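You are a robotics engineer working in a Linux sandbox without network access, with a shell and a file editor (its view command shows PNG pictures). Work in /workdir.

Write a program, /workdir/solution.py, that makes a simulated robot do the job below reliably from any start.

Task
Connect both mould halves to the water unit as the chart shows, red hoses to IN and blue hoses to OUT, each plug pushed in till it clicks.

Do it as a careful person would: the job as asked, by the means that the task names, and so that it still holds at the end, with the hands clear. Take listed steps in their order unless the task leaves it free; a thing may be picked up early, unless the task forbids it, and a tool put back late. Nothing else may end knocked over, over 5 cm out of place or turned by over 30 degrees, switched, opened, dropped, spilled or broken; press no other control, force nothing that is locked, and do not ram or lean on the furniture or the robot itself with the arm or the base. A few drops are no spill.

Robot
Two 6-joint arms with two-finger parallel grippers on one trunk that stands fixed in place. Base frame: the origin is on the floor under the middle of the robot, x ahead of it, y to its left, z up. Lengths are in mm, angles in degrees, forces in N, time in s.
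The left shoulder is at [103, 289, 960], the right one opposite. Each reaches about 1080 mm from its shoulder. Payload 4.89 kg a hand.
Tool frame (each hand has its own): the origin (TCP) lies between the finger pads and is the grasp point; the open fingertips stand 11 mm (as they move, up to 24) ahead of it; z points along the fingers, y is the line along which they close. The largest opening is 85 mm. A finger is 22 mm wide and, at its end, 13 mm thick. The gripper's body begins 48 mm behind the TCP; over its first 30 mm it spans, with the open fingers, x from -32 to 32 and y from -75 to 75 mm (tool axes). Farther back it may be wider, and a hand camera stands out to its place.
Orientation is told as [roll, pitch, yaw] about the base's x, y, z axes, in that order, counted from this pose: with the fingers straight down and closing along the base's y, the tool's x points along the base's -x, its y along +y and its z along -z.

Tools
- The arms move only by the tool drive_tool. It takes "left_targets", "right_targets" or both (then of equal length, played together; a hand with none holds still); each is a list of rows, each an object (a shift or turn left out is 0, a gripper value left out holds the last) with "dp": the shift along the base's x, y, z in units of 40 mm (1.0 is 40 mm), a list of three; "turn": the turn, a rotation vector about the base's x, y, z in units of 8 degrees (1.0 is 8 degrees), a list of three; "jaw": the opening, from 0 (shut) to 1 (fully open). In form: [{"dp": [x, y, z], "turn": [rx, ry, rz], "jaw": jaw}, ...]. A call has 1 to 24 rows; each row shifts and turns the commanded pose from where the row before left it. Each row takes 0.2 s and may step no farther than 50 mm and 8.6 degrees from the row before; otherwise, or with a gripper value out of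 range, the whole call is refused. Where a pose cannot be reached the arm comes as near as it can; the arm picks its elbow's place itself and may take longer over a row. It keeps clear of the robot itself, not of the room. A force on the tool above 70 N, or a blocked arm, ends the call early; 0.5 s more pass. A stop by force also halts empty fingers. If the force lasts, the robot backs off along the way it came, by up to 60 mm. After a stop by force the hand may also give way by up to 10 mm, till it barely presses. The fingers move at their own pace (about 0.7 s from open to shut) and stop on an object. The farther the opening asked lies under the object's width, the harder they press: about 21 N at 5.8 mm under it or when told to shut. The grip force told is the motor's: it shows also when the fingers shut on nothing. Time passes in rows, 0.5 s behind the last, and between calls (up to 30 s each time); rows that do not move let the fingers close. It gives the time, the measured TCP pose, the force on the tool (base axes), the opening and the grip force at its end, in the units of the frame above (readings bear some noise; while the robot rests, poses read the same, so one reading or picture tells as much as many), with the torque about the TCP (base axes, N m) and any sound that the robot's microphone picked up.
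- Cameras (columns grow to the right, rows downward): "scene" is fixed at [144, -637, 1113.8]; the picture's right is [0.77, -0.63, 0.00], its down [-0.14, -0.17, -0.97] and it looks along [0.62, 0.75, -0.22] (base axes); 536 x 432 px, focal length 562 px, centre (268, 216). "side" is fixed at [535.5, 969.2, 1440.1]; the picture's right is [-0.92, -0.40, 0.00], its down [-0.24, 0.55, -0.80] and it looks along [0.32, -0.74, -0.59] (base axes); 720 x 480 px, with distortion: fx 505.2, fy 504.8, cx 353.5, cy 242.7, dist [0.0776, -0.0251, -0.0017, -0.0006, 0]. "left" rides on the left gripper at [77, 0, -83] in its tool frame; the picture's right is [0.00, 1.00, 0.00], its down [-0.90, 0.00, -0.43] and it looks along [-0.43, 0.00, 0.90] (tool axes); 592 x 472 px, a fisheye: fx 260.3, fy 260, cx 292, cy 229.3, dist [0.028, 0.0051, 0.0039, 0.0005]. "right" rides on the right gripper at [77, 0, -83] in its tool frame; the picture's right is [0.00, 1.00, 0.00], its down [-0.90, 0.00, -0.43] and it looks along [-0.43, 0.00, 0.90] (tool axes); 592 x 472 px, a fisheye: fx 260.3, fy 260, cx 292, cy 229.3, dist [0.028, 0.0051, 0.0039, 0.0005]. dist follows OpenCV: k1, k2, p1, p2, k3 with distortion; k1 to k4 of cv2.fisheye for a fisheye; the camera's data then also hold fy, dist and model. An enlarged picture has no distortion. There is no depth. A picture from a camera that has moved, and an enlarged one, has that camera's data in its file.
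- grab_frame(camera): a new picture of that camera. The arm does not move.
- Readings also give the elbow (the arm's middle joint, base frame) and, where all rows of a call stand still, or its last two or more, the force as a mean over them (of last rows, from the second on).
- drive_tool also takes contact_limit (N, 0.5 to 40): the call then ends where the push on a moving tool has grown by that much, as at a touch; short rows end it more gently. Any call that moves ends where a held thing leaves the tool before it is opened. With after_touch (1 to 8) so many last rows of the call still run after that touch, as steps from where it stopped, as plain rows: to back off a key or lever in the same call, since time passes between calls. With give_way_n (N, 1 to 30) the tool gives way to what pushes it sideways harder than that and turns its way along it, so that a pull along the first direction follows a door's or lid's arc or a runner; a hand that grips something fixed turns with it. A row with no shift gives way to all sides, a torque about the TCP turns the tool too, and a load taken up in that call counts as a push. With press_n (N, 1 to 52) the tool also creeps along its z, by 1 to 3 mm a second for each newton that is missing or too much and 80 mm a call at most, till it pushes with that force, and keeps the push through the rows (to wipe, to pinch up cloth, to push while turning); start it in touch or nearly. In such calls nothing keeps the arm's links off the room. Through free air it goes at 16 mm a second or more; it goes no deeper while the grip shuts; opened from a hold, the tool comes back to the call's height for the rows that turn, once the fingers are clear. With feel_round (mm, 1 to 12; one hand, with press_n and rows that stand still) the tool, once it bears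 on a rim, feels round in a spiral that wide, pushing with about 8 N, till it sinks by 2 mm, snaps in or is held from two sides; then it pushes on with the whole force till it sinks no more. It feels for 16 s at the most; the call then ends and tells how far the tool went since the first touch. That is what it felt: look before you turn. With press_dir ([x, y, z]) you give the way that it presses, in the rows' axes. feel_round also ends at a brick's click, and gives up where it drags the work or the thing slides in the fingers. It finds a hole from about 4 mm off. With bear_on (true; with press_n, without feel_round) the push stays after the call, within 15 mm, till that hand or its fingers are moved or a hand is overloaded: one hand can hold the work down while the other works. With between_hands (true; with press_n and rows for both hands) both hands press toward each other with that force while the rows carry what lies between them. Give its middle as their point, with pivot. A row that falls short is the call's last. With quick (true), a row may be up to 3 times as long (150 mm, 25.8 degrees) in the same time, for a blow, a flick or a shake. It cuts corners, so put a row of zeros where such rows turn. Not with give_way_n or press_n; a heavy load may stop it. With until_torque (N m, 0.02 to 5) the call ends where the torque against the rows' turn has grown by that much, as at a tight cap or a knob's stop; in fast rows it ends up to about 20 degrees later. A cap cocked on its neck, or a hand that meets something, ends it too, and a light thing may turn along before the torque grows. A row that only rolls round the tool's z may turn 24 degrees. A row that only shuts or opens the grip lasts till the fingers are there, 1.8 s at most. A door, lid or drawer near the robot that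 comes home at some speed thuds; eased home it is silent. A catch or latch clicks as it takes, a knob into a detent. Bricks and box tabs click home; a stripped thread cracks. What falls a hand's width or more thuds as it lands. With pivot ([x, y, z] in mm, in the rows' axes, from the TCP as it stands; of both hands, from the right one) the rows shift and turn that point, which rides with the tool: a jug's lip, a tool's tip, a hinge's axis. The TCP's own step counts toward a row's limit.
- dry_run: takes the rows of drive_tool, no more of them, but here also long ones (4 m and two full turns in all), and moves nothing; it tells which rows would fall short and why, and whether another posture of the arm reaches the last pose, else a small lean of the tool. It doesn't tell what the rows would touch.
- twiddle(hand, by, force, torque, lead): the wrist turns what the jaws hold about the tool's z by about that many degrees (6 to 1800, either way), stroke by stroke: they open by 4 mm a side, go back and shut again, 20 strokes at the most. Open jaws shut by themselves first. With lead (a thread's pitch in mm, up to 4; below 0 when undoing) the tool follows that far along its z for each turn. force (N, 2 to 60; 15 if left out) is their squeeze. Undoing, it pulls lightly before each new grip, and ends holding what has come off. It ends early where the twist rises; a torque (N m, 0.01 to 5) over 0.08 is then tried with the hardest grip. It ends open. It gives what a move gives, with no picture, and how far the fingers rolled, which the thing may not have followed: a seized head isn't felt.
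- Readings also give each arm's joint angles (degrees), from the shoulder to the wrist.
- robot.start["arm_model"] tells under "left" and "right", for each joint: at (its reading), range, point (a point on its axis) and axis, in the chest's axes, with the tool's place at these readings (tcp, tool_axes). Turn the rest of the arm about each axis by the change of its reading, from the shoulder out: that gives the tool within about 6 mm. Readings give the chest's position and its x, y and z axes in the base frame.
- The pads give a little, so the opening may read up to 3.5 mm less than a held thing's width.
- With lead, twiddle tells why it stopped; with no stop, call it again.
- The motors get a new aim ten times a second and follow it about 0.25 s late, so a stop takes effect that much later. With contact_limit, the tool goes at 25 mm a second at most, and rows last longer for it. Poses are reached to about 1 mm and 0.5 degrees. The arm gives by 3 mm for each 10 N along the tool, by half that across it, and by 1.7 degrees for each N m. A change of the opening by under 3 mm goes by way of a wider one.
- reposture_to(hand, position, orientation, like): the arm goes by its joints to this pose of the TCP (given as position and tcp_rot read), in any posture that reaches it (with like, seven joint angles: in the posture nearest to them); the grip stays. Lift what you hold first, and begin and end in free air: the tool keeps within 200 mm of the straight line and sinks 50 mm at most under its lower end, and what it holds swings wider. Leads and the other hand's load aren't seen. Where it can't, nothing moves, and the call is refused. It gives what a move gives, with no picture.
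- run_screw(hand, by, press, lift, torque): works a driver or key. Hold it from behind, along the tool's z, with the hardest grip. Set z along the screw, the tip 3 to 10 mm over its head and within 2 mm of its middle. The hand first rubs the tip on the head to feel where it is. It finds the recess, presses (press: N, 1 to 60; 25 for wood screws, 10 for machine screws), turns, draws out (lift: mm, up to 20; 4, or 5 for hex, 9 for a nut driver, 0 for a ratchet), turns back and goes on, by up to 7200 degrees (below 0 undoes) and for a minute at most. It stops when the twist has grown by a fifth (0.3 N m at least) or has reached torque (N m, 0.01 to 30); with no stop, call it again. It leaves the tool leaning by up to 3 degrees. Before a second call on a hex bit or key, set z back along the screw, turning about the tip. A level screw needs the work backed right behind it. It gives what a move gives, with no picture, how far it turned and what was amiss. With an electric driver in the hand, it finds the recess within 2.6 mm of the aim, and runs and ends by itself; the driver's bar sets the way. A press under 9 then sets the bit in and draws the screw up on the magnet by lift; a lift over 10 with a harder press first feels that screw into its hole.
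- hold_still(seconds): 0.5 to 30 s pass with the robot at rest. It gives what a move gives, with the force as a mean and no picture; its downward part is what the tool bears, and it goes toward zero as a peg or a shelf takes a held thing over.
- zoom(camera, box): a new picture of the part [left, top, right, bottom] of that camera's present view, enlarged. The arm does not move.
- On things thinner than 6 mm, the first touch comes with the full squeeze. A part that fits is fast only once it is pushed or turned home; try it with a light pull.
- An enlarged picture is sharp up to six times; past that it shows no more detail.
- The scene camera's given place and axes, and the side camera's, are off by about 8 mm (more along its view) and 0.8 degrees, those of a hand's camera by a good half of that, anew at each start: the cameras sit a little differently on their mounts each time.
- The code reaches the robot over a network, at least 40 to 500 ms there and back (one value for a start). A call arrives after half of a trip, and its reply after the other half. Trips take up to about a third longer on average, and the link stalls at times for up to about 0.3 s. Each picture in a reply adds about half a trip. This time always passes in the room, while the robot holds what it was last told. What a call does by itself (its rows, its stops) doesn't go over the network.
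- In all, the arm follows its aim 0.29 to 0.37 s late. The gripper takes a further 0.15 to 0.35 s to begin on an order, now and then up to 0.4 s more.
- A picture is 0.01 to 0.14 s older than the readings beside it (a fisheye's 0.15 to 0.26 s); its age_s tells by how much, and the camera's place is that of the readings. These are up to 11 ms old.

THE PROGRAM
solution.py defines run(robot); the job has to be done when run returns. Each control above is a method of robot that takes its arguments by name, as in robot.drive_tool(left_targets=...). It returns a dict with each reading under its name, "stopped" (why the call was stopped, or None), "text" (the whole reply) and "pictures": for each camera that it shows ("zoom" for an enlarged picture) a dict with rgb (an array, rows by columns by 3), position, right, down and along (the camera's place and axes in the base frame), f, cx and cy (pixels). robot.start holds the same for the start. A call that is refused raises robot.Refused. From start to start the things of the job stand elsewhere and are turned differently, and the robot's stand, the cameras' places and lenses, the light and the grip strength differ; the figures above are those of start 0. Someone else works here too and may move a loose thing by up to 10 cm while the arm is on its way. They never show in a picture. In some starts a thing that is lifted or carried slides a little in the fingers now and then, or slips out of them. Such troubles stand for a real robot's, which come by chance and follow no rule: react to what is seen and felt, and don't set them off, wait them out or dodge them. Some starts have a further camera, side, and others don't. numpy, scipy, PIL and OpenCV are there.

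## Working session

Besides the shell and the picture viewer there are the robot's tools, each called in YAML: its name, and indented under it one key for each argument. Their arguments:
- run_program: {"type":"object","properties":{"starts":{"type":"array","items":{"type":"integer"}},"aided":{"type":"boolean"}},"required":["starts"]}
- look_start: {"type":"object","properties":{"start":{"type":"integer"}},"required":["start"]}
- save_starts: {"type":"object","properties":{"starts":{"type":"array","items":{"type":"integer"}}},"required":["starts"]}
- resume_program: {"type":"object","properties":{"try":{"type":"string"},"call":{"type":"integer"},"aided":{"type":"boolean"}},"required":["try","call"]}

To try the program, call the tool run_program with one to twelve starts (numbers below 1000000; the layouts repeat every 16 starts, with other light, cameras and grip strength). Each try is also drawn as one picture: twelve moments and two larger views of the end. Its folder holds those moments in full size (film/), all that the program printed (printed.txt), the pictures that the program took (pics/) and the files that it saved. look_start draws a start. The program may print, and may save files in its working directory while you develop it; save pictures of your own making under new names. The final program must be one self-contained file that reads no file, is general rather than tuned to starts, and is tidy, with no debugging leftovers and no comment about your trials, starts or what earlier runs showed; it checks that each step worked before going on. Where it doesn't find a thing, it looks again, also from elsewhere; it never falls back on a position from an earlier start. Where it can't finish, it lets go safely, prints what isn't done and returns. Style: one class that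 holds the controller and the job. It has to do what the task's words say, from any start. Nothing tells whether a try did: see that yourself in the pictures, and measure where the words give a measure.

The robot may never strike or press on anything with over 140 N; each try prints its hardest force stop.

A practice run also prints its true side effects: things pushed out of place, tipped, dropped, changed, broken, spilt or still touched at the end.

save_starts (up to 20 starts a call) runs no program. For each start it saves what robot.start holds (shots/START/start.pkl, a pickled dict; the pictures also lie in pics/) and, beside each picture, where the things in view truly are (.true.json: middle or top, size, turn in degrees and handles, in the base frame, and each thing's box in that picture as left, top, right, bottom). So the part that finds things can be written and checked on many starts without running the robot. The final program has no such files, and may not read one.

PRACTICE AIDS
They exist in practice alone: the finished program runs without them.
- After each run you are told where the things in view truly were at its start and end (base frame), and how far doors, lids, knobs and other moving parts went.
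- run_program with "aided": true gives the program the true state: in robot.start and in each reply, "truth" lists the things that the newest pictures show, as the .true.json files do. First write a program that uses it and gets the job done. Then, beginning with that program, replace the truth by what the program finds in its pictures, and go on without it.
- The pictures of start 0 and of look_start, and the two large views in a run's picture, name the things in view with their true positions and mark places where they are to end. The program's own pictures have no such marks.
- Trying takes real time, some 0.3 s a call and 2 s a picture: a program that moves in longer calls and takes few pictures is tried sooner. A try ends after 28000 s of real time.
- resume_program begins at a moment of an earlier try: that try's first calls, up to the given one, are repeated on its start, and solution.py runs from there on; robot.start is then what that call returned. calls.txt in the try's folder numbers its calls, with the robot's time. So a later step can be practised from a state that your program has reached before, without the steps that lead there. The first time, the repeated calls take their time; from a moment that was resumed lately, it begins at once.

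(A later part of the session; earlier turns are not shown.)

run_program:
  starts: [145,146,147,148,149,151,153,155,157,158,159,152]
  aided: true

```text
start 145: the program ran to its end; ended at 541 s after 197 calls; force stops 0; side effects: none; picture: runs/027_start145/film.png
truly, at the start (base frame, mm): red hose middle [622.0, 305.0, 745.0]; red hose plug middle [682.0, 108.0, 749.0], turned -141.0 degrees; red hose plug middle [675.0, 504.0, 749.0], turned -37.0 degrees; blue hose middle [759.0, 380.0, 745.0]; blue hose plug middle [808.0, 208.0, 749.0], turned -143.0 degrees; blue hose plug middle [811.0, 550.0, 749.0], turned -39.0 degrees; red hose middle [719.0, -155.0, 745.0]; red hose plug middle [744.0, 50.0, 749.0], turned -29.0 degrees; red hose plug middle [806.0, -341.0, 749.0], turned -133.0 degrees; blue hose middle [750.0, -51.0, 748.0]; blue hose plug middle [798.0, 122.0, 749.0], turned -37.0 degrees; blue hose plug middle [800.0, -219.0, 749.0], turned -141.0 degrees
truly, at the end (base frame, mm): red hose middle [729.0, 275.0, 767.0]; red hose plug middle [851.0, 167.0, 772.0], turned -90.0 degrees; red hose plug middle [817.0, 388.0, 772.0], turned -95.0 degrees; blue hose middle [732.0, 269.0, 763.0]; blue hose plug middle [851.0, 220.0, 772.0], turned -88.0 degrees; blue hose plug middle [812.0, 329.0, 772.0], turned -95.0 degrees; red hose middle [753.0, 12.0, 762.0]; red hose plug middle [851.0, 113.0, 772.0], turned -90.0 degrees; red hose plug middle [872.0, -91.0, 772.0], turned -97.0 degrees; blue hose middle [764.0, 5.0, 770.0]; blue hose plug middle [851.0, 60.0, 772.0], turned -91.0 degrees; blue hose plug middle [880.0, -32.0, 772.0], turned -96.0 degrees; mould half middle [913.0, 375.0, 780.0], turned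 -95.0 degrees; mould half middle [969.0, -99.0, 780.0], turned -97.0 degrees; water unit middle [948.0, 140.0, 805.0], turned -90.0 degrees; hose chart middle [1164.0, 447.0, 873.0], turned -94.0 degrees
shift; shift; All eight plugs are clicked in.
t=540 pics=49 tries=10

start 146: the program ran to its end; ended at 623 s after 209 calls; force stops 0; side effects: none; picture: runs/027_start146/film.png
truly, at the start (base frame, mm): red hose middle [682.0, 312.0, 745.0]; red hose plug middle [711.0, 108.0, 749.0], turned -150.0 degrees; red hose plug middle [765.0, 500.0, 749.0], turned -46.0 degrees; blue hose middle [767.0, 320.0, 745.0]; blue hose plug middle [798.0, 145.0, 749.0], turned -148.0 degrees; blue hose plug middle [835.0, 485.0, 749.0], turned -44.0 degrees; red hose middle [699.0, -168.0, 745.0]; red hose plug middle [752.0, 31.0, 749.0], turned -37.0 degrees; red hose plug middle [759.0, -365.0, 749.0], turned -141.0 degrees; blue hose middle [781.0, -170.0, 745.0]; blue hose plug middle [824.0, 3.0, 749.0], turned -36.0 degrees; blue hose plug middle [837.0, -339.0, 749.0], turned -140.0 degrees
truly, at the end (base frame, mm): red hose middle [724.0, 213.0, 760.0]; red hose plug middle [851.0, 117.0, 772.0], turned -90.0 degrees; red hose plug middle [811.0, 323.0, 772.0], turned -90.0 degrees; blue hose middle [730.0, 206.0, 769.0]; blue hose plug middle [851.0, 170.0, 772.0], turned -88.0 degrees; blue hose plug middle [811.0, 263.0, 772.0], turned -90.0 degrees; red hose middle [727.0, -40.0, 761.0]; red hose plug middle [851.0, 63.0, 772.0], turned -90.0 degrees; red hose plug middle [813.0, -154.0, 772.0], turned -90.0 degrees; blue hose middle [731.0, -32.0, 765.0]; blue hose plug middle [851.0, 10.0, 772.0], turned -92.0 degrees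; blue hose plug middle [813.0, -94.0, 772.0], turned -89.0 degrees; mould half middle [908.0, 318.0, 780.0], turned -90.0 degrees; mould half middle [910.0, -148.0, 780.0], turned -90.0 degrees; water unit middle [948.0, 90.0, 805.0], turned -90.0 degrees; hose chart middle [1150.0, 437.0, 873.0], turned -87.0 degrees
shift; cross False; shift; shift; All eight plugs are clicked in.
t=622 pics=51 tries=11

start 147: the program ran to its end; ended at 512 s after 180 calls; force stops 0; side effects: none; picture: runs/027_start147/film.png
truly, at the start (base frame, mm): red hose middle [702.0, 408.0, 745.0]; red hose plug middle [745.0, 207.0, 749.0], turned -146.0 degrees; red hose plug middle [773.0, 602.0, 749.0], turned -42.0 degrees; blue hose middle [790.0, 429.0, 745.0]; blue hose plug middle [820.0, 253.0, 749.0], turned -149.0 degrees; blue hose plug middle [861.0, 593.0, 749.0], turned -45.0 degrees; red hose middle [658.0, -110.0, 745.0]; red hose plug middle [683.0, 94.0, 749.0], turned -29.0 degrees; red hose plug middle [745.0, -297.0, 749.0], turned -133.0 degrees; blue hose middle [762.0, -131.0, 745.0]; blue hose plug middle [801.0, 43.0, 749.0], turned -34.0 degrees; blue hose plug middle [824.0, -298.0, 749.0], turned -138.0 degrees
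truly, at the end (base frame, mm): red hose middle [751.0, 280.0, 760.0]; red hose plug middle [851.0, 167.0, 772.0], turned -90.0 degrees; red hose plug middle [860.0, 394.0, 772.0], turned -89.0 degrees; blue hose middle [755.0, 278.0, 765.0]; blue hose plug middle [851.0, 220.0, 772.0], turned -88.0 degrees; blue hose plug middle [861.0, 334.0, 772.0], turned -90.0 degrees; red hose middle [763.0, 28.0, 759.0]; red hose plug middle [851.0, 113.0, 772.0], turned -91.0 degrees; red hose plug middle [892.0, -75.0, 772.0], turned -117.0 degrees; blue hose middle [791.0, 17.0, 760.0]; blue hose plug middle [851.0, 60.0, 772.0], turned -92.0 degrees; blue hose plug middle [920.0, -22.0, 772.0], turned -115.0 degrees; mould half middle [957.0, 391.0, 780.0], turned -89.0 degrees; mould half middle [980.0, -115.0, 780.0], turned -118.0 degrees; water unit middle [948.0, 140.0, 805.0], turned -90.0 degrees; hose chart middle [1174.0, 431.0, 873.0], turned -92.0 degrees
shift; All eight plugs are clicked in.
t=512 pics=44 tries=9

start 148: the program ran to its end; ended at 563 s after 211 calls; force stops 0; side effects: none; picture: runs/027_start148/film.png
truly, at the start (base frame, mm): red hose middle [642.0, 356.0, 745.0]; red hose plug middle [653.0, 150.0, 749.0], turned -155.0 degrees; red hose plug middle [743.0, 536.0, 749.0], turned -51.0 degrees; blue hose middle [805.0, 387.0, 745.0]; blue hose plug middle [829.0, 209.0, 749.0], turned -150.0 degrees; blue hose plug middle [875.0, 547.0, 749.0], turned -46.0 degrees; red hose middle [667.0, -93.0, 745.0]; red hose plug middle [737.0, 100.0, 749.0], turned -42.0 degrees; red hose plug middle [709.0, -295.0, 749.0], turned -146.0 degrees; blue hose middle [795.0, -100.0, 745.0]; blue hose plug middle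 [825.0, 75.0, 749.0], turned -31.0 degrees; blue hose plug middle [865.0, -264.0, 749.0], turned -135.0 degrees
truly, at the end (base frame, mm): red hose middle [731.0, 252.0, 760.0]; red hose plug middle [872.0, 165.0, 772.0], turned -91.0 degrees; red hose plug middle [800.0, 370.0, 771.0], turned -85.0 degrees; blue hose middle [740.0, 251.0, 767.0]; blue hose plug middle [872.0, 218.0, 772.0], turned -88.0 degrees; blue hose plug middle [806.0, 310.0, 772.0], turned -86.0 degrees; red hose middle [762.0, 9.0, 761.0]; red hose plug middle [872.0, 111.0, 772.0], turned -91.0 degrees; red hose plug middle [866.0, -100.0, 772.0], turned -91.0 degrees; blue hose middle [767.0, 11.0, 768.0]; blue hose plug middle [872.0, 58.0, 772.0], turned -92.0 degrees; blue hose plug middle [867.0, -41.0, 772.0], turned -90.0 degrees; mould half middle [897.0, 375.0, 780.0], turned -84.0 degrees; mould half middle [963.0, -97.0, 780.0], turned -91.0 degrees; water unit middle [969.0, 138.0, 805.0], turned -90.0 degrees; hose chart middle [1136.0, 509.0, 873.0], turned -90.0 degrees
shift; Trying again, as the hand met something or lost the plug
All eight plugs are clicked in.
t=563 pics=55 tries=10

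start 149: the program ran to its end; ended at 666 s after 257 calls; force stops 0; side effects: none; picture: runs/027_start149/film.png
truly, at the start (base frame, mm): red hose middle [651.0, 293.0, 745.0]; red hose plug middle [693.0, 91.0, 749.0], turned -146.0 degrees; red hose plug middle [721.0, 486.0, 749.0], turned -42.0 degrees; blue hose middle [767.0, 341.0, 745.0]; blue hose plug middle [814.0, 169.0, 749.0], turned -143.0 degrees; blue hose plug middle [821.0, 511.0, 749.0], turned -39.0 degrees; red hose middle [727.0, -145.0, 745.0]; red hose plug middle [783.0, 53.0, 749.0], turned -38.0 degrees; red hose plug middle [783.0, -343.0, 749.0], turned -142.0 degrees; blue hose middle [768.0, -145.0, 745.0]; blue hose plug middle [818.0, 26.0, 749.0], turned -38.0 degrees; blue hose plug middle [818.0, -316.0, 749.0], turned -142.0 degrees; mould half middle [892.0, -138.0, 780.0], turned -91.0 degrees
truly, at the end (base frame, mm): red hose middle [733.0, 216.0, 760.0]; red hose plug middle [851.0, 117.0, 772.0], turned -90.0 degrees; red hose plug middle [830.0, 325.0, 772.0], turned -88.0 degrees; blue hose middle [740.0, 211.0, 768.0]; blue hose plug middle [851.0, 170.0, 772.0], turned -88.0 degrees; blue hose plug middle [832.0, 265.0, 772.0], turned -89.0 degrees; red hose middle [716.0, -33.0, 764.0]; red hose plug middle [851.0, 63.0, 772.0], turned -90.0 degrees; red hose plug middle [795.0, -141.0, 772.0], turned -91.0 degrees; blue hose middle [725.0, -17.0, 765.0]; blue hose plug middle [851.0, 9.0, 772.0], turned -93.0 degrees; blue hose plug middle [796.0, -82.0, 772.0], turned -90.0 degrees; mould half middle [892.0, -138.0, 780.0], turned -91.0 degrees; mould half middle [927.0, 323.0, 780.0], turned -88.0 degrees; water unit middle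 [948.0, 90.0, 805.0], turned -90.0 degrees; hose chart middle [1175.0, 344.0, 873.0], turned -89.0 degrees
shift; Trying again, as the fingers missed
shift; shift; Trying again, as the hand met something or lost the plug
shift; Trying again, as the hand met something or lost the plug
shift; All eight plugs are clicked in.
t=666 pics=71 tries=13

start 151: the program ran to its end; ended at 499 s after 186 calls; force stops 0; side effects: none; picture: runs/027_start151/film.png
truly, at the start (base frame, mm): red hose middle [653.0, 303.0, 745.0]; red hose plug middle [712.0, 106.0, 749.0], turned -141.0 degrees; red hose plug middle [709.0, 502.0, 749.0], turned -37.0 degrees; blue hose middle [804.0, 392.0, 745.0]; blue hose plug middle [815.0, 214.0, 749.0], turned -155.0 degrees; blue hose plug middle [890.0, 547.0, 749.0], turned -51.0 degrees; red hose middle [643.0, -8.0, 747.0]; red hose plug middle [692.0, 192.0, 750.0], turned -37.0 degrees; red hose plug middle [710.0, -203.0, 749.0], turned -140.0 degrees; blue hose middle [767.0, -115.0, 745.0]; blue hose plug middle [817.0, 56.0, 749.0], turned -38.0 degrees; blue hose plug middle [818.0, -285.0, 749.0], turned -142.0 degrees
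truly, at the end (base frame, mm): red hose middle [732.0, 260.0, 761.0]; red hose plug middle [851.0, 167.0, 772.0], turned -90.0 degrees; red hose plug middle [830.0, 371.0, 772.0], turned -83.0 degrees; blue hose middle [742.0, 256.0, 767.0]; blue hose plug middle [851.0, 220.0, 772.0], turned -88.0 degrees; blue hose plug middle [837.0, 311.0, 772.0], turned -84.0 degrees; red hose middle [759.0, 1.0, 760.0]; red hose plug middle [851.0, 113.0, 772.0], turned -90.0 degrees; red hose plug middle [878.0, -105.0, 772.0], turned -92.0 degrees; blue hose middle [764.0, 2.0, 765.0]; blue hose plug middle [851.0, 59.0, 772.0], turned -91.0 degrees; blue hose plug middle [879.0, -46.0, 772.0], turned -91.0 degrees; mould half middle [927.0, 377.0, 780.0], turned -83.0 degrees; mould half middle [975.0, -103.0, 780.0], turned -91.0 degrees; water unit middle [948.0, 140.0, 805.0], turned -90.0 degrees; hose chart middle [1171.0, 398.0, 873.0], turned -88.0 degrees
shift; cross True; All eight plugs are clicked in.
t=499 pics=47 tries=9

start 153: the program ran to its end; ended at 449 s after 176 calls; force stops 0; side effects: none; picture: runs/027_start153/film.png
truly, at the start (base frame, mm): red hose middle [664.0, 376.0, 745.0]; red hose plug middle [744.0, 186.0, 749.0], turned -135.0 degrees; red hose plug middle [697.0, 580.0, 749.0], turned -31.0 degrees; blue hose middle [764.0, 367.0, 745.0]; blue hose plug middle [810.0, 195.0, 749.0], turned -143.0 degrees; blue hose plug middle [818.0, 536.0, 749.0], turned -39.0 degrees; red hose middle [671.0, -98.0, 745.0]; red hose plug middle [720.0, 102.0, 749.0], turned -36.0 degrees; red hose plug middle [736.0, -294.0, 749.0], turned -140.0 degrees; blue hose middle [772.0, -123.0, 745.0]; blue hose plug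 middle [807.0, 52.0, 749.0], turned -33.0 degrees; blue hose plug middle [837.0, -289.0, 749.0], turned -137.0 degrees
truly, at the end (base frame, mm): red hose middle [742.0, 276.0, 757.0]; red hose plug middle [851.0, 167.0, 771.0], turned -90.0 degrees; red hose plug middle [844.0, 386.0, 772.0], turned -92.0 degrees; blue hose middle [745.0, 272.0, 765.0]; blue hose plug middle [851.0, 220.0, 772.0], turned -88.0 degrees; blue hose plug middle [841.0, 327.0, 772.0], turned -93.0 degrees; red hose middle [752.0, 7.0, 760.0]; red hose plug middle [851.0, 113.0, 772.0], turned -90.0 degrees; red hose plug middle [866.0, -108.0, 772.0], turned -101.0 degrees; blue hose middle [763.0, 6.0, 765.0]; blue hose plug middle [851.0, 60.0, 772.0], turned -92.0 degrees; blue hose plug middle [877.0, -49.0, 772.0], turned -100.0 degrees; mould half middle [941.0, 377.0, 780.0], turned -92.0 degrees; mould half middle [962.0, -122.0, 780.0], turned -101.0 degrees; water unit middle [948.0, 140.0, 805.0], turned -90.0 degrees
All eight plugs are clicked in.
t=449 pics=47 tries=8

start 155: the program ran to its end; ended at 510 s after 178 calls; force stops 0; side effects: none; picture: runs/027_start155/film.png
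truly, at the start (base frame, mm): red hose middle [682.0, 396.0, 745.0]; red hose plug middle [729.0, 196.0, 749.0], turned -145.0 degrees; red hose plug middle [749.0, 591.0, 749.0], turned -41.0 degrees; blue hose middle [813.0, 424.0, 745.0]; blue hose plug middle [822.0, 246.0, 749.0], turned -155.0 degrees; blue hose plug middle [901.0, 579.0, 749.0], turned -51.0 degrees; red hose middle [662.0, -86.0, 745.0]; red hose plug middle [723.0, 111.0, 749.0], turned -39.0 degrees; red hose plug middle [715.0, -285.0, 749.0], turned -143.0 degrees; blue hose middle [791.0, -119.0, 745.0]; blue hose plug middle [798.0, 59.0, 749.0], turned -24.0 degrees; blue hose plug middle [881.0, -273.0, 749.0], turned -128.0 degrees
truly, at the end (base frame, mm): red hose middle [746.0, 273.0, 757.0]; red hose plug middle [851.0, 167.0, 772.0], turned -90.0 degrees; red hose plug middle [853.0, 382.0, 772.0], turned -88.0 degrees; blue hose middle [751.0, 271.0, 767.0]; blue hose plug middle [851.0, 220.0, 772.0], turned -88.0 degrees; blue hose plug middle [855.0, 322.0, 772.0], turned -90.0 degrees; red hose middle [745.0, 11.0, 759.0]; red hose plug middle [851.0, 113.0, 771.0], turned -90.0 degrees; red hose plug middle [855.0, -94.0, 772.0], turned -94.0 degrees; blue hose middle [753.0, 13.0, 764.0]; blue hose plug middle [851.0, 59.0, 772.0], turned -92.0 degrees; blue hose plug middle [859.0, -35.0, 772.0], turned -92.0 degrees; mould half middle [953.0, -95.0, 780.0], turned -93.0 degrees; mould half middle [950.0, 380.0, 780.0], turned -88.0 degrees; water unit middle [948.0, 140.0, 805.0], turned -90.0 degrees; hose chart middle [1165.0, 450.0, 873.0], turned -89.0 degrees
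All eight plugs are clicked in.
t=509 pics=46 tries=8

start 157: the program ran to its end; ended at 525 s after 204 calls; force stops 0; side effects: none; picture: runs/027_start157/film.png
truly, at the start (base frame, mm): red hose middle [616.0, 337.0, 745.0]; red hose plug middle [647.0, 133.0, 749.0], turned -149.0 degrees; red hose plug middle [698.0, 526.0, 749.0], turned -46.0 degrees; blue hose middle [760.0, 387.0, 745.0]; blue hose plug middle [801.0, 214.0, 749.0], turned -145.0 degrees; blue hose plug middle [819.0, 555.0, 749.0], turned -41.0 degrees; red hose middle [845.0, -208.0, 745.0]; red hose plug middle [839.0, -2.0, 749.0], turned -21.0 degrees; red hose plug middle [957.0, -381.0, 749.0], turned -125.0 degrees; blue hose middle [717.0, -62.0, 745.0]; blue hose plug middle [714.0, 116.0, 749.0], turned -21.0 degrees; blue hose plug middle [816.0, -211.0, 749.0], turned -125.0 degrees
truly, at the end (base frame, mm): red hose middle [742.0, 259.0, 759.0]; red hose plug middle [864.0, 167.0, 772.0], turned -91.0 degrees; red hose plug middle [835.0, 372.0, 772.0], turned -82.0 degrees; blue hose middle [753.0, 255.0, 765.0]; blue hose plug middle [865.0, 220.0, 772.0], turned -88.0 degrees; blue hose plug middle [844.0, 313.0, 772.0], turned -83.0 degrees; red hose middle [775.0, 13.0, 760.0]; red hose plug middle [864.0, 113.0, 772.0], turned -91.0 degrees; red hose plug middle [899.0, -92.0, 772.0], turned -98.0 degrees; blue hose middle [784.0, 7.0, 766.0]; blue hose plug middle [863.0, 59.0, 772.0], turned -92.0 degrees; blue hose plug middle [906.0, -33.0, 772.0], turned -95.0 degrees; mould half middle [932.0, 382.0, 780.0], turned -81.0 degrees; mould half middle [995.0, -100.0, 780.0], turned -98.0 degrees; water unit middle [961.0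, 139.0, 805.0], turned -91.0 degrees; hose chart middle [1170.0, 464.0, 873.0], turned -93.0 degrees
shift; All eight plugs are clicked in.
t=524 pics=54 tries=9

start 158: the program ran to its end; ended at 499 s after 188 calls; force stops 0; side effects: none; picture: runs/027_start158/film.png
truly, at the start (base frame, mm): red hose middle [695.0, 390.0, 745.0]; red hose plug middle [738.0, 188.0, 749.0], turned -146.0 degrees; red hose plug middle [765.0, 583.0, 749.0], turned -42.0 degrees; blue hose middle [768.0, 375.0, 745.0]; blue hose plug middle [818.0, 204.0, 749.0], turned -142.0 degrees; blue hose plug middle [818.0, 546.0, 749.0], turned -38.0 degrees; red hose middle [705.0, -123.0, 745.0]; red hose plug middle [747.0, 79.0, 749.0], turned -34.0 degrees; red hose plug middle [777.0, -316.0, 749.0], turned -138.0 degrees; blue hose middle [774.0, -128.0, 745.0]; blue hose plug middle [810.0, 46.0, 749.0], turned -33.0 degrees; blue hose plug middle [838.0, -294.0, 749.0], turned -137.0 degrees
truly, at the end (base frame, mm): red hose middle [744.0, 254.0, 761.0]; red hose plug middle [848.0, 149.0, 772.0], turned -90.0 degrees; red hose plug middle [855.0, 367.0, 772.0], turned -82.0 degrees; blue hose middle [754.0, 253.0, 765.0]; blue hose plug middle [848.0, 203.0, 772.0], turned -88.0 degrees; blue hose plug middle [862.0, 309.0, 772.0], turned -84.0 degrees; red hose middle [757.0, -12.0, 758.0]; red hose plug middle [848.0, 95.0, 772.0], turned -90.0 degrees; red hose plug middle [879.0, -109.0, 772.0], turned -90.0 degrees; blue hose middle [762.0, -11.0, 765.0]; blue hose plug middle [848.0, 42.0, 772.0], turned -92.0 degrees; blue hose plug middle [879.0, -49.0, 772.0], turned -88.0 degrees; mould half middle [952.0, 375.0, 780.0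], turned -82.0 degrees; mould half middle [976.0, -104.0, 780.0], turned -90.0 degrees; water unit middle [945.0, 123.0, 805.0], turned -90.0 degrees
shift; All eight plugs are clicked in.
t=499 pics=48 tries=9

start 159: the program ran to its end; ended at 629 s after 234 calls; force stops 0; side effects: none; picture: runs/027_start159/film.png
truly, at the start (base frame, mm): red hose middle [621.0, 201.0, 746.0]; red hose plug middle [643.0, -5.0, 750.0], turned -153.0 degrees; red hose plug middle [708.0, 389.0, 749.0], turned -47.0 degrees; blue hose middle [763.0, 327.0, 745.0]; blue hose plug middle [806.0, 154.0, 749.0], turned -144.0 degrees; blue hose plug middle [820.0, 495.0, 749.0], turned -40.0 degrees; red hose middle [635.0, -41.0, 745.0]; red hose plug middle [711.0, 151.0, 749.0], turned -44.0 degrees; red hose plug middle [671.0, -243.0, 749.0], turned -148.0 degrees; blue hose middle [765.0, -96.0, 745.0]; blue hose plug middle [817.0, 75.0, 749.0], turned -38.0 degrees; blue hose plug middle [814.0, -267.0, 749.0], turned -142.0 degrees; mould half middle [919.0, 335.0, 780.0], turned -86.0 degrees
truly, at the end (base frame, mm): red hose middle [731.0, 218.0, 759.0]; red hose plug middle [853.0, 121.0, 772.0], turned -88.0 degrees; red hose plug middle [822.0, 333.0, 772.0], turned -86.0 degrees; blue hose middle [737.0, 214.0, 767.0]; blue hose plug middle [851.0, 175.0, 772.0], turned -86.0 degrees; blue hose plug middle [827.0, 274.0, 772.0], turned -87.0 degrees; red hose middle [750.0, -46.0, 762.0]; red hose plug middle [855.0, 67.0, 772.0], turned -88.0 degrees; red hose plug middle [857.0, -153.0, 772.0], turned -88.0 degrees; blue hose middle [754.0, -42.0, 766.0]; blue hose plug middle [857.0, 14.0, 772.0], turned -89.0 degrees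; blue hose plug middle [855.0, -94.0, 772.0], turned -86.0 degrees; mould half middle [919.0, 335.0, 780.0], turned -86.0 degrees; mould half middle [954.0, -145.0, 780.0], turned -88.0 degrees; water unit middle [951.0, 98.0, 805.0], turned -88.0 degrees; hose chart middle [1169.0, 440.0, 873.0], turned -87.0 degrees
Trying again, as the hand met something or lost the plug
cross True; shift; Trying again, as there is no room for the fingers
cross True; shift; shift; All eight plugs are clicked in.
t=628 pics=66 tries=12

start 152: the program ran to its end; ended at 610 s after 221 calls; force stops 0; side effects: none; picture: runs/027_start152/film.png
truly, at the start (base frame, mm): red hose middle [727.0, 375.0, 745.0]; red hose plug middle [783.0, 177.0, 749.0], turned -142.0 degrees; red hose plug middle [783.0, 573.0, 749.0], turned -38.0 degrees; blue hose middle [768.0, 375.0, 745.0]; blue hose plug middle [818.0, 204.0, 749.0], turned -142.0 degrees; blue hose plug middle [818.0, 546.0, 749.0], turned -38.0 degrees; red hose middle [644.0, 19.0, 745.0]; red hose plug middle [691.0, 219.0, 749.0], turned -35.0 degrees; red hose plug middle [711.0, -176.0, 749.0], turned -139.0 degrees; blue hose middle [754.0, -130.0, 745.0]; blue hose plug middle [816.0, 36.0, 749.0], turned -42.0 degrees; blue hose plug middle [791.0, -304.0, 749.0], turned -146.0 degrees
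truly, at the end (base frame, mm): red hose middle [732.0, 259.0, 760.0]; red hose plug middle [851.0, 167.0, 772.0], turned -90.0 degrees; red hose plug middle [830.0, 372.0, 772.0], turned -81.0 degrees; blue hose middle [743.0, 257.0, 766.0]; blue hose plug middle [851.0, 220.0, 772.0], turned -88.0 degrees; blue hose plug middle [840.0, 314.0, 772.0], turned -82.0 degrees; red hose middle [757.0, 9.0, 759.0]; red hose plug middle [851.0, 113.0, 772.0], turned -90.0 degrees; red hose plug middle [878.0, -96.0, 772.0], turned -97.0 degrees; blue hose middle [768.0, 9.0, 765.0]; blue hose plug middle [851.0, 60.0, 772.0], turned -92.0 degrees; blue hose plug middle [887.0, -37.0, 772.0], turned -97.0 degrees; mould half middle [927.0, 383.0, 780.0], turned -81.0 degrees; mould half middle [975.0, -106.0, 780.0], turned -99.0 degrees; water unit middle [948.0, 140.0, 805.0], turned -90.0 degrees; hose chart middle [1159.0, 426.0, 873.0], turned -90.0 degrees
shift; All eight plugs are clicked in.
t=608 pics=66 tries=9
```

```bash
cd /workdir/dev && python3 depth.py 027 2>&1 | tail -30; awk 'length>120' main.py | wc -l; diff main.py main_027.py && echo same
```

```text
12 [16.   16.01 16.   16.   16.   16.   16.   16.02] [ 0  0  0 48  0]
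0
same
```

```bash
cd /workdir/dev && sed -n 1,400p main.py
```

```text
"""Connects both mould halves to the water unit with four quick-coupling hoses.

Poses are 4 x 4 matrices in the base frame (mm, degrees). The x axis of a plug's
or a socket's frame points the way the plug goes in.
"""

from types import SimpleNamespace as Record

import cv2
import numpy as np
from scipy.ndimage import gaussian_filter1d, maximum_filter1d
from scipy.optimize import least_squares
from scipy.spatial import cKDTree
from scipy.spatial.transform import Rotation


def frame(position=(0, 0, 0), yaw=0, pitch=0, roll=0):
    pose = np.eye(4)
    pose[:3, :3] = Rotation.from_euler('ZYX', [yaw, pitch, roll], degrees=True).as_matrix()
    pose[:3, 3] = position
    return pose


def place(pose, points):
    return np.asarray(points) @ pose[:3, :3].T + pose[:3, 3]


def local(pose, points):
    return (np.asarray(points) - pose[:3, 3]) @ pose[:3, :3]


def bearing(vectors):
    return np.degrees(np.arctan2(vectors[..., 1], vectors[..., 0]))


def yaw_of(pose):
    return bearing(pose[:3, 0])


def heading(yaw):
    yaw = np.radians(yaw)
    return np.stack([np.cos(yaw), np.sin(yaw), np.zeros_like(yaw)], -1)


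def unit(vectors):
    return vectors / np.maximum(np.linalg.norm(vectors, axis=-1, keepdims=True), 1e-9)


def ramp(value, low, high):
    return np.clip((value - low) / (high - low), 0, 1)


def grid(*axes):
    return np.stack(np.meshgrid(*axes, indexing='ij'), -1).reshape(-1, len(axes)).astype(float)


def block(*ranges):
    """Points that fill a block."""
    return grid(*(np.linspace(low, high, int((high - low) / 8) + 2) for low, high in ranges))


def hand_shape(opening):
    """Points of the gripper in the tool frame."""
    half = np.vstack([FINGER + (0, opening / 2, 0), HALF_BODY])
    return np.vstack([half, half * (1, -1, 1)])


UP = np.array([0., 0., 1.])
FINGERS_DOWN = np.diag([-1., 1., -1., 1.])
HANDS = {'left': 1, 'right': -1}
OUTWARD = {'A': 1, 'B': -1}

# The robot: hand camera and gripper in the tool frame.
CAMERA = np.array([76.6, 0., -83.5])
CAMERA_AXES = np.array([[0., 1., 0.], [-0.9028, 0., -0.4302], [-0.4302, 0., 0.9028]])
FINGER = np.vstack([block((-11, 11), (0, 6.5), (-14, 23.5)), block((-11, 11), (6.5, 13), (-14, 17.5)),
                    block((-13.5, 13.5), (6, 35), (-33, -15))])
HALF_BODY = np.vstack([block((-13.5, 13.5), (58, 76), (-96, -35)), block((-32, 32), (0, 42), (-150, -48)),
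                       block((-54, -30), (0, 14), (-123, -80)), block((63, 98), (0, 14), (-117, -81))])
WRIST = np.array([0., 0., -242.])
SHOULDER = np.array([60., 420.])
REACH = 895
STIFFNESS = 3.5

# The equipment, with its sockets from left to right as the chart joins them.
BOXES = {'mould A': Record(size=(170, 200, 68), sockets=[('A', 'IN', 5), ('A', 'OUT', -55)]),
         'water unit': Record(size=(170, 220, 130), sockets=[('A', 'RETURN', 81), ('A', 'SUPPLY', 27),
                                                            ('B', 'SUPPLY', -27), ('B', 'RETURN', -81)]),
         'mould B': Record(size=(170, 200, 68), sockets=[('B', 'OUT', 55), ('B', 'IN', -5)])}
COLOUR = {'RETURN': 'blue', 'SUPPLY': 'red', 'OUT': 'blue', 'IN': 'red'}
SOCKET_HEIGHT = 32
PLUG_RADIUS = 9
TIP = 28
SEATED = 12
STEP = 8
HEIGHTS = np.arange(6, 40, 3)
SLEEVE = grid((-27, -21, -15), (-4, 4), (5,))
PLUG_LINE = grid(STEP * np.arange(-3, 4), (0,), (0,))

# Ways to hold: how far the held part may bend, the hand's leans (turn, pitch, roll), and the opening it shuts to.
TURNS = (0, 9, -9, 18, -18, 27, -27, 35, -35)
TO_CONNECT = Record(radius=PLUG_RADIUS, middle=-6, bends=(0,), leans=grid(TURNS, (-25,), (0,)), shut=0)
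BY_THE_PLUG = Record(radius=PLUG_RADIUS, middle=-6, bends=(0,), leans=grid(TURNS, (-25, 0), (0, 12, -12)), shut=0)
BY_THE_HOSE = Record(radius=3.6, middle=0, bends=(-18, 0, 18), leans=grid(TURNS[:3], (0,), (0,)), shut=5)
GRIP = frame((-14, 0, 17.6), pitch=-25) @ FINGERS_DOWN
AT_SLEEVE = (-SEATED - 4, 0, -3)
AT_FERRULE = (-SEATED - 35, 0, -2)
RELEASE = 28
STANDOFF = 22
CARRY_HEIGHT = 62
SAFE_HEIGHT = 185

TINT = {'red': np.array([1., -1., 0.]), 'blue': np.array([-1., 0., 1.]),
        'brass': np.array([0., 1., -1.]), 'dark': np.full(3, -1 / 3)}


class Setback(Exception):
    """A step did not work out."""


class HoseFitter:
    def __init__(self, robot):
        self.robot = robot
        self.now = robot.start
        self.camera = dict.fromkeys(HANDS, CAMERA)
        self.sockets = [Record(name=f'{port} {side}', side=side, port=port, colour=COLOUR[port], box=name, y=y,
                               filled=False, clicked=False, latched=False, tries=0)
                        for name, box in BOXES.items() for side, port, y in box.sockets]
        self.boxes = {}
        self.boxes_in_doubt = False
        self.overview = []
        self.table = None
        self.table_edge = None
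        self.used_holds = []
        self.failed_holds = []
        self.clicked = False

    # Pictures

    def make_view(self, hand, picture):
        """A white-balanced picture with its colour masks, its camera and the hand's pose."""
        axes = np.array([picture['right'], picture['down'], picture['along']], float)
        tool = np.eye(4)
        tool[:3, :3] = axes.T @ CAMERA_AXES
        tool[:3, 3] = picture['position'] - tool[:3, :3] @ CAMERA
        rgb = picture['rgb'].astype(np.float32) + 4
        grey = rgb[::4, ::4].reshape(-1, 3)
        grey = grey[grey.min(1) >= min(0.55, np.median(grey.min(1) / grey.max(1))) * grey.max(1)]
        rgb /= np.median(grey[grey[:, 1] >= np.median(grey[:, 1])], 0)
        soft = np.log(cv2.GaussianBlur(rgb, (0, 0), 0.7))
        warm, cold = soft[..., 0] - soft[..., 1], soft[..., 2] - soft[..., 1]
        lit = ramp(soft.max(2), -2.0, -1.6)
        masks = {'red': lit * ramp(warm + 0.3 * cold, 0.25, 0.55), 'blue': lit * ramp(cold - warm, 0.35, 0.6),
                 'brass': lit * ramp(-cold, 0.15, 0.5) * ramp(warm, 0.8, 0.55)}
        return Record(rgb=rgb, masks=masks, axes=axes, tool=tool, eye=place(tool, self.camera[hand]),
                      focal=np.array([picture['f'], picture.get('fy', picture['f'])]),
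                      centre=np.array([picture['cx'], picture['cy']]),
                      fisheye=[*picture['dist'][::-1], 1] if picture.get('model') == 'fisheye' else None,
                      opening=self.now[hand + '_grip_width'])

    def wide_view(self, hand):
        return self.make_view(hand, self.robot.grab_frame(camera=hand)['pictures'][hand])

    def close_view(self, hand, points, margin=8):
        """An enlarged picture of the given points."""
        lens = self.make_view(hand, self.robot.start['pictures'][hand])
        pixels = self.project(lens, place(lens.tool, local(self.pose(hand), points)))
        size = np.array(lens.rgb.shape[1::-1])
        half = np.clip(np.ptp(pixels, axis=0).max() / 2 + margin, size[0] / 12, size[1] / 2 - 1)
        middle = np.clip((pixels.min(0) + pixels.max(0)) / 2, half, size - half)
        box = [int(value) for value in (*(middle - half), *(middle + half))]
        return self.make_view(hand, self.robot.zoom(camera=hand, box=box)['pictures']['zoom'])

    @staticmethod
    def project(view, points):
        seen = (points - view.eye) @ view.axes.T
        if view.fisheye is None:
            scale = 1 / np.maximum(seen[..., 2], 1e-3)
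        else:
            radius = np.maximum(np.hypot(seen[..., 0], seen[..., 1]), 1e-9)
            angle = np.arctan2(radius, seen[..., 2])
            scale = angle * np.polyval(view.fisheye, angle ** 2) / radius
        return view.centre + view.focal * seen[..., :2] * scale[..., None]

    @staticmethod
    def rays(view, pixels):
        flat = (pixels - view.centre) / view.focal
        depth = np.ones(flat.shape[:-1])
        if view.fisheye is not None:
            radius = angle = np.maximum(np.linalg.norm(flat, axis=-1), 1e-9)
            for _ in range(6):
                angle = radius / np.polyval(view.fisheye, angle ** 2)
            depth = radius / np.tan(angle)
        return unit(np.concatenate([flat, depth[..., None]], -1)) @ view.axes

    def on_level(self, view, pixels, height):
        """Where the pixels' rays meet a level plane that high above the table."""
        rays = self.rays(view, pixels)
        return view.eye + rays * (self.table + height - view.eye[2]) / np.minimum(rays[..., 2:], -1e-3)

    @staticmethod
    def sample(image, pixels):
        flat = pixels.reshape(-1, 2).astype(np.float32)
        padded = np.pad(flat, ((0, 1024 - len(flat) % 1024), (0, 0))).reshape(-1, 1024, 2)
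        values = cv2.remap(image, padded, None, cv2.INTER_LINEAR)
        return values.reshape(-1, *image.shape[2:])[:len(flat)].reshape(pixels.shape[:-1] + image.shape[2:])

    def shows(self, view, colour, points):
        return self.sample(view.masks[colour], self.project(view, points))

    def in_sight(self, view, points):
        """Which points lie in the picture and not behind a finger."""
        pixels = self.project(view, points)
        free = np.all((pixels > 3) & (pixels < np.array(view.rgb.shape[1::-1]) - 4), 1)
        eye, points = local(view.tool, view.eye), local(view.tool, points)
        for x in (-11, 0, 11):
            cut = eye + (points - eye) * (x - eye[0]) / np.minimum(points[:, :1] - eye[0], -1e-6)
            free &= (points[:, 0] > x - 0.5) | (abs(cut[:, 1]) < view.opening / 2 - 0.4) | (cut[:, 2] > 24)
        return free

    # Fitting outlines

    def fit(self, view, guess, outline, sigma, reaches, starts=((),)):
        """Moves a frame until its outline lies on the picture's edges.

        outline(eye) lists lines as (points, a point inside, the tint that drops on the way out).
        sigma tells how well x, y, z, yaw and pitch of the guess are known; those left out stay fixed.
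        Gives the best pose from the starts and the share of the outline that it explains.
        """
        sigma = np.array(sigma, float)

        def pose(change):
            return guess @ frame(change[:3], *change[3:])

        def refine(change, reach):
            at = pose(change)
            lines = outline(local(at, view.eye))
            points = np.vstack([line for line, _, _ in lines])
            pixels, normals, offsets, weights, scale = self.find_edges(view, at, lines, reach)
            tolerance = max(0.15 * reach * scale, 0.5)

            def misses(change):
                moved = self.project(view, place(pose(change), points)) - pixels
                return weights * (np.sum(moved * normals, 1) - offsets) / tolerance

            def residuals(change):
                miss = misses(change)
                return np.append(0.5 * np.sign(miss) * np.sqrt(np.log1p(miss ** 2)), change / sigma)

            change = least_squares(residuals, change, x_scale=sigma, max_nfev=20).x
            seen = self.in_sight(view, place(at, points))
            found = (abs(misses(change)) * tolerance < weights * max(1, 0.4 * scale)) & (weights > 0.25)
            return change, found.sum() / max(seen.sum(), 0.4 * len(points))

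        best, best_share = guess, -1
        for start in starts:
            change = np.pad(np.array(start, float), (0, len(sigma) - len(start)))
            for reach in reaches:
                change, share = refine(change, reach)
            if share > best_share:
                best, best_share = pose(change), share
            if share > 0.85:
                break
        return best, best_share

    def find_edges(self, view, pose, lines, reach):
        """The strongest edge of the right tint within reach (mm) of each outline point."""
        pixels, normals, tints = [], [], []
        for line, inside, tint in lines:
            seen = self.project(view, place(pose, line))
            normal = unit(np.gradient(seen, axis=0))[:, ::-1] * [1, -1]
            outward = np.sum(normal * (seen - self.project(view, place(pose, inside))))
            pixels.append(seen)
            normals.append(normal * np.sign(outward))
            tints.append(np.tile(tint, (len(line), 1)))
        pixels, normals, tints = np.vstack(pixels), np.vstack(normals), np.vstack(tints)
        points = place(pose, np.vstack([line for line, _, _ in lines]))
        scale = view.focal[0] / max(np.mean((points - view.eye) @ view.axes[2]), 50)
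        steps = np.arange(-reach * scale - 2, reach * scale + 2.1, 0.5)
        colours = self.sample(view.rgb, pixels[:, None] + steps[:, None] * normals[:, None])
        drop = -2 * gaussian_filter1d(np.einsum('nsc,nc->ns', colours, tints), 2.4, order=1, mode='nearest')
        peak = np.clip(drop.argmax(1), 1, len(steps) - 2)
        before, top, after = (drop[np.arange(len(peak)), peak + i] for i in (-1, 0, 1))
        curve = np.minimum(2 * (before + after) - 4 * top, -1e-9)
        offsets = steps[peak] + 0.5 * np.clip((before - after) / curve, -1, 1)
        weights = ramp(top, 0.006, 0.03) * (top >= np.maximum(before, after)) * self.in_sight(view, points)
        return pixels, normals, offsets, weights, scale

    def calibrate(self, hand):
        """Finds where the camera sits on the hand from the outline of the open fingers."""
        view = self.close_view(hand, place(self.pose(hand), grid((-11, 11), (-48, 48), (-22, 12))))
        edge = np.vstack([np.linspace((-11, -22), (-11, 5), 14), [(-10.6, 8.5), (-9.7, 9.9), (-8.3, 10.8)],
                          np.linspace((-6, 11.2), (6, 11.2), 8), [(8.3, 10.8), (9.2, 10.3)]])
        lines = [(np.insert(edge, 1, y, axis=1), (0, y, -5), TINT['dark'])
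                 for y in (-view.opening / 2, view.opening / 2)]
        view.opening = np.inf
        tool, share = self.fit(view, view.tool, lambda eye: lines, (8, 8, 8), (10, 6, 3, 1.5, 0.8),
                               [(0, 0, z) for z in (0, -6, 6, -12, 12)])
        if share > 0.6:
            self.camera[hand] = local(tool, view.eye)
        return share > 0.6

    def fit_rings(self, view, guess, rings, sigma, reaches, starts=((),), arc=175):
        """Fits socket rings, each given by its colour and its place along the face, so far round from the top."""
        circle = heading(np.linspace(-arc, arc, 36))[:, ::-1]
        lines = [((0, y, 0) + radius * circle, (0, y, 0), tint) for colour, y in rings
                 for radius, tint in ((14, TINT[colour]), (10.5, TINT['brass']), (5.3, -TINT['brass']))]
        return self.fit(view, guess, lambda eye: lines, sigma, reaches, starts)

    def fit_plug(self, view, guess, colour, sigma, starts, nose):
        """Fits a plug that is seen from above and behind; its nose counts if asked for."""
        tint, brass = TINT[colour], TINT['brass']

        def outline(eye):
            toward = unit(eye * [0, 1, 1])
            aside = np.cross((1, 0, 0), toward)

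            def line(x, radius, angles, inside, tint, count=9):
                x = np.linspace(*np.broadcast_to(x, 2), count)[:, None]
                angles = np.radians(np.linspace(*np.broadcast_to(angles, 2), count))[:, None]
                return x * [1, 0, 0] + radius * (np.cos(angles) * toward + np.sin(angles) * aside), (inside, 0, 0), tint

            lines = [line(3, 8.9, (-65, 65), 0, -brass, 15), line(-18, 5.8, (-85, 85), -20, -tint, 15),
                     line(-28, 3.6, (-80, 80), -29, tint), line(11, 8.8, (-40, 40), 8, brass)]
            for side in (-1, 1):
                lines.append(line(-17.2, 8.85, (90 * side, 130 * side), -17, tint))
                if nose:
                    lines += [line((-15, 2), 8.9, 85 * side, -6, tint), line((22, 26), 4.5, 88 * side, 24, brass, 5)]
            return lines + [line(27.2, 4.4, (-55, 55), 24, brass)] * nose

        return self.fit(view, guess, outline, sigma, (5, 3, 1.5, 0.8), starts)

    def fit_hose(self, view, guess, colour):
        """Centres a frame on the hose that runs near it; gives it and how much of the hose's colour it covers."""
        shifts = grid(np.arange(-9, 9.1, 0.5), np.arange(-20, 21, 4))
        along, across, _ = grid(np.arange(-14, 15, 4), (-2.5, 0, 2.5), (0,)).T[..., None]
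        cores = along * heading(shifts[:, 1:]) + (across + shifts[:, :1, None]) * (0, 1, 0)
        shares = self.shows(view, colour, place(guess, cores)).mean(1)
        aside, turn = np.average(shifts, 0, (shares >= 0.97 * shares.max()) * 1.0)
        return guess @ frame((0, aside, 0), turn), shares.max()

    # Finding the sockets

    def find_rings(self, view):
        """Sockets in a picture: yellow discs with a red or blue rim, placed by their size."""
        count, labels, stats, _ = cv2.connectedComponentsWithStats((view.masks['brass'] > 0.3).astype(np.uint8))
        circle = heading(np.arange(0., 360, 15))[:, :2]
        rings = []
        for label in range(1, count):
            if stats[label, 4] < 30 or stats[label, 2:4].max() > 120:
                continue
            moments = cv2.moments(cv2.convexHull(cv2.findNonZero((labels == label).astype(np.uint8))))
            if moments['m00'] < 30:
                continue
            middle = np.array([moments['m10'], moments['m01']]) / moments['m00']
            spread = np.array([[moments['mu20'], moments['mu11']], [moments['mu11'], moments['mu02']]])
            values, vectors = np.linalg.eigh(spread / moments['m00'])
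            rim = circle @ (vectors * (2 * np.sqrt(values) + 0.5)).T
            for colour in ('red', 'blue'):
                tints = [self.sample(view.rgb, middle + k * rim) @ TINT[colour] for k in (0.7, 1.8, 1.1, 1.2, 1.3)]
                if np.mean(np.max(tints[2:], 0) - np.max(tints[:2], 0) > 0.04) < 0.75:
                    continue
                ray = self.rays(view, middle)
                width = np.ptp(self.rays(view, middle + rim) @ unit(np.cross(ray, UP)))
                guess = frame(view.eye + ray * 21 * ray[0] / np.hypot(*ray[:2]) / width)
                pose, share = self.fit_rings(view, guess, [(colour, 0)], (60, 60, 60, 30), (2, 1.5, 1))
                if share > 0.6:
                    rings.append(Record(colour=colour, centre=pose[:3, 3], view=view))
        return rings

    def fit_box(self, name, rings, views, height):
        """The frame of a box's face, at the height of its sockets, from the rough places of all eight rings."""
        sockets, rings = zip(*[(socket, ring) for socket, ring in zip(self.sockets, rings) if socket.box == name])
        centres = np.array([ring.centre for ring in rings])
        view = min(views, key=lambda view: np.linalg.norm(view.eye - centres.mean(0)))
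        rays = unit(centres - np.array([ring.view.eye for ring in rings]))
        centres = centres + rays * (height - centres[:, 2:]) / rays[:, 2:]
        guess = frame(centres.mean(0), bearing(centres[0] - centres[-1]) - 90)
        guess = guess @ frame((0, -np.mean([socket.y for socket in sockets]), 0))
        ray = local(guess, guess[:3, 3] + unit(rays.mean(0)))
        return self.fit_rings(view, guess, [(socket.colour, socket.y) for socket in sockets],
                              (20, 20, 20, 10), (4, 3, 2, 1), [k * ray for k in (0, 8, -8)])

    def face_views(self, x, y):
        """Pictures of the boxes' faces from both hands."""
        self.travel({hand: frame((x, y + 160 * side, 905), pitch=-35) @ FINGERS_DOWN
                     for hand, side in HANDS.items()}, jaw=85)
        return [self.close_view(hand, place(self.pose(hand), [(-45, -190, 190), (-45, 190, 190)]))
                for hand in HANDS if self.camera[hand] is not CAMERA or self.calibrate(hand)]

    def find_boxes(self):
        """Looks along the bench until all sockets are found, and places the boxes by them."""
        rings, views = [], []
        for x, y in ((710, 140), (720, 280), (720, 0), (680, 200), (740, 80), (660, 420), (660, -140)):
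            for view in self.face_views(x, y):
                views.append(view)
                for ring in self.find_rings(view):
                    if all(abs(ring.centre[1] - known.centre[1]) > 25 for known in rings):
                        rings.append(ring)
            rings.sort(key=lambda ring: -ring.centre[1])
```

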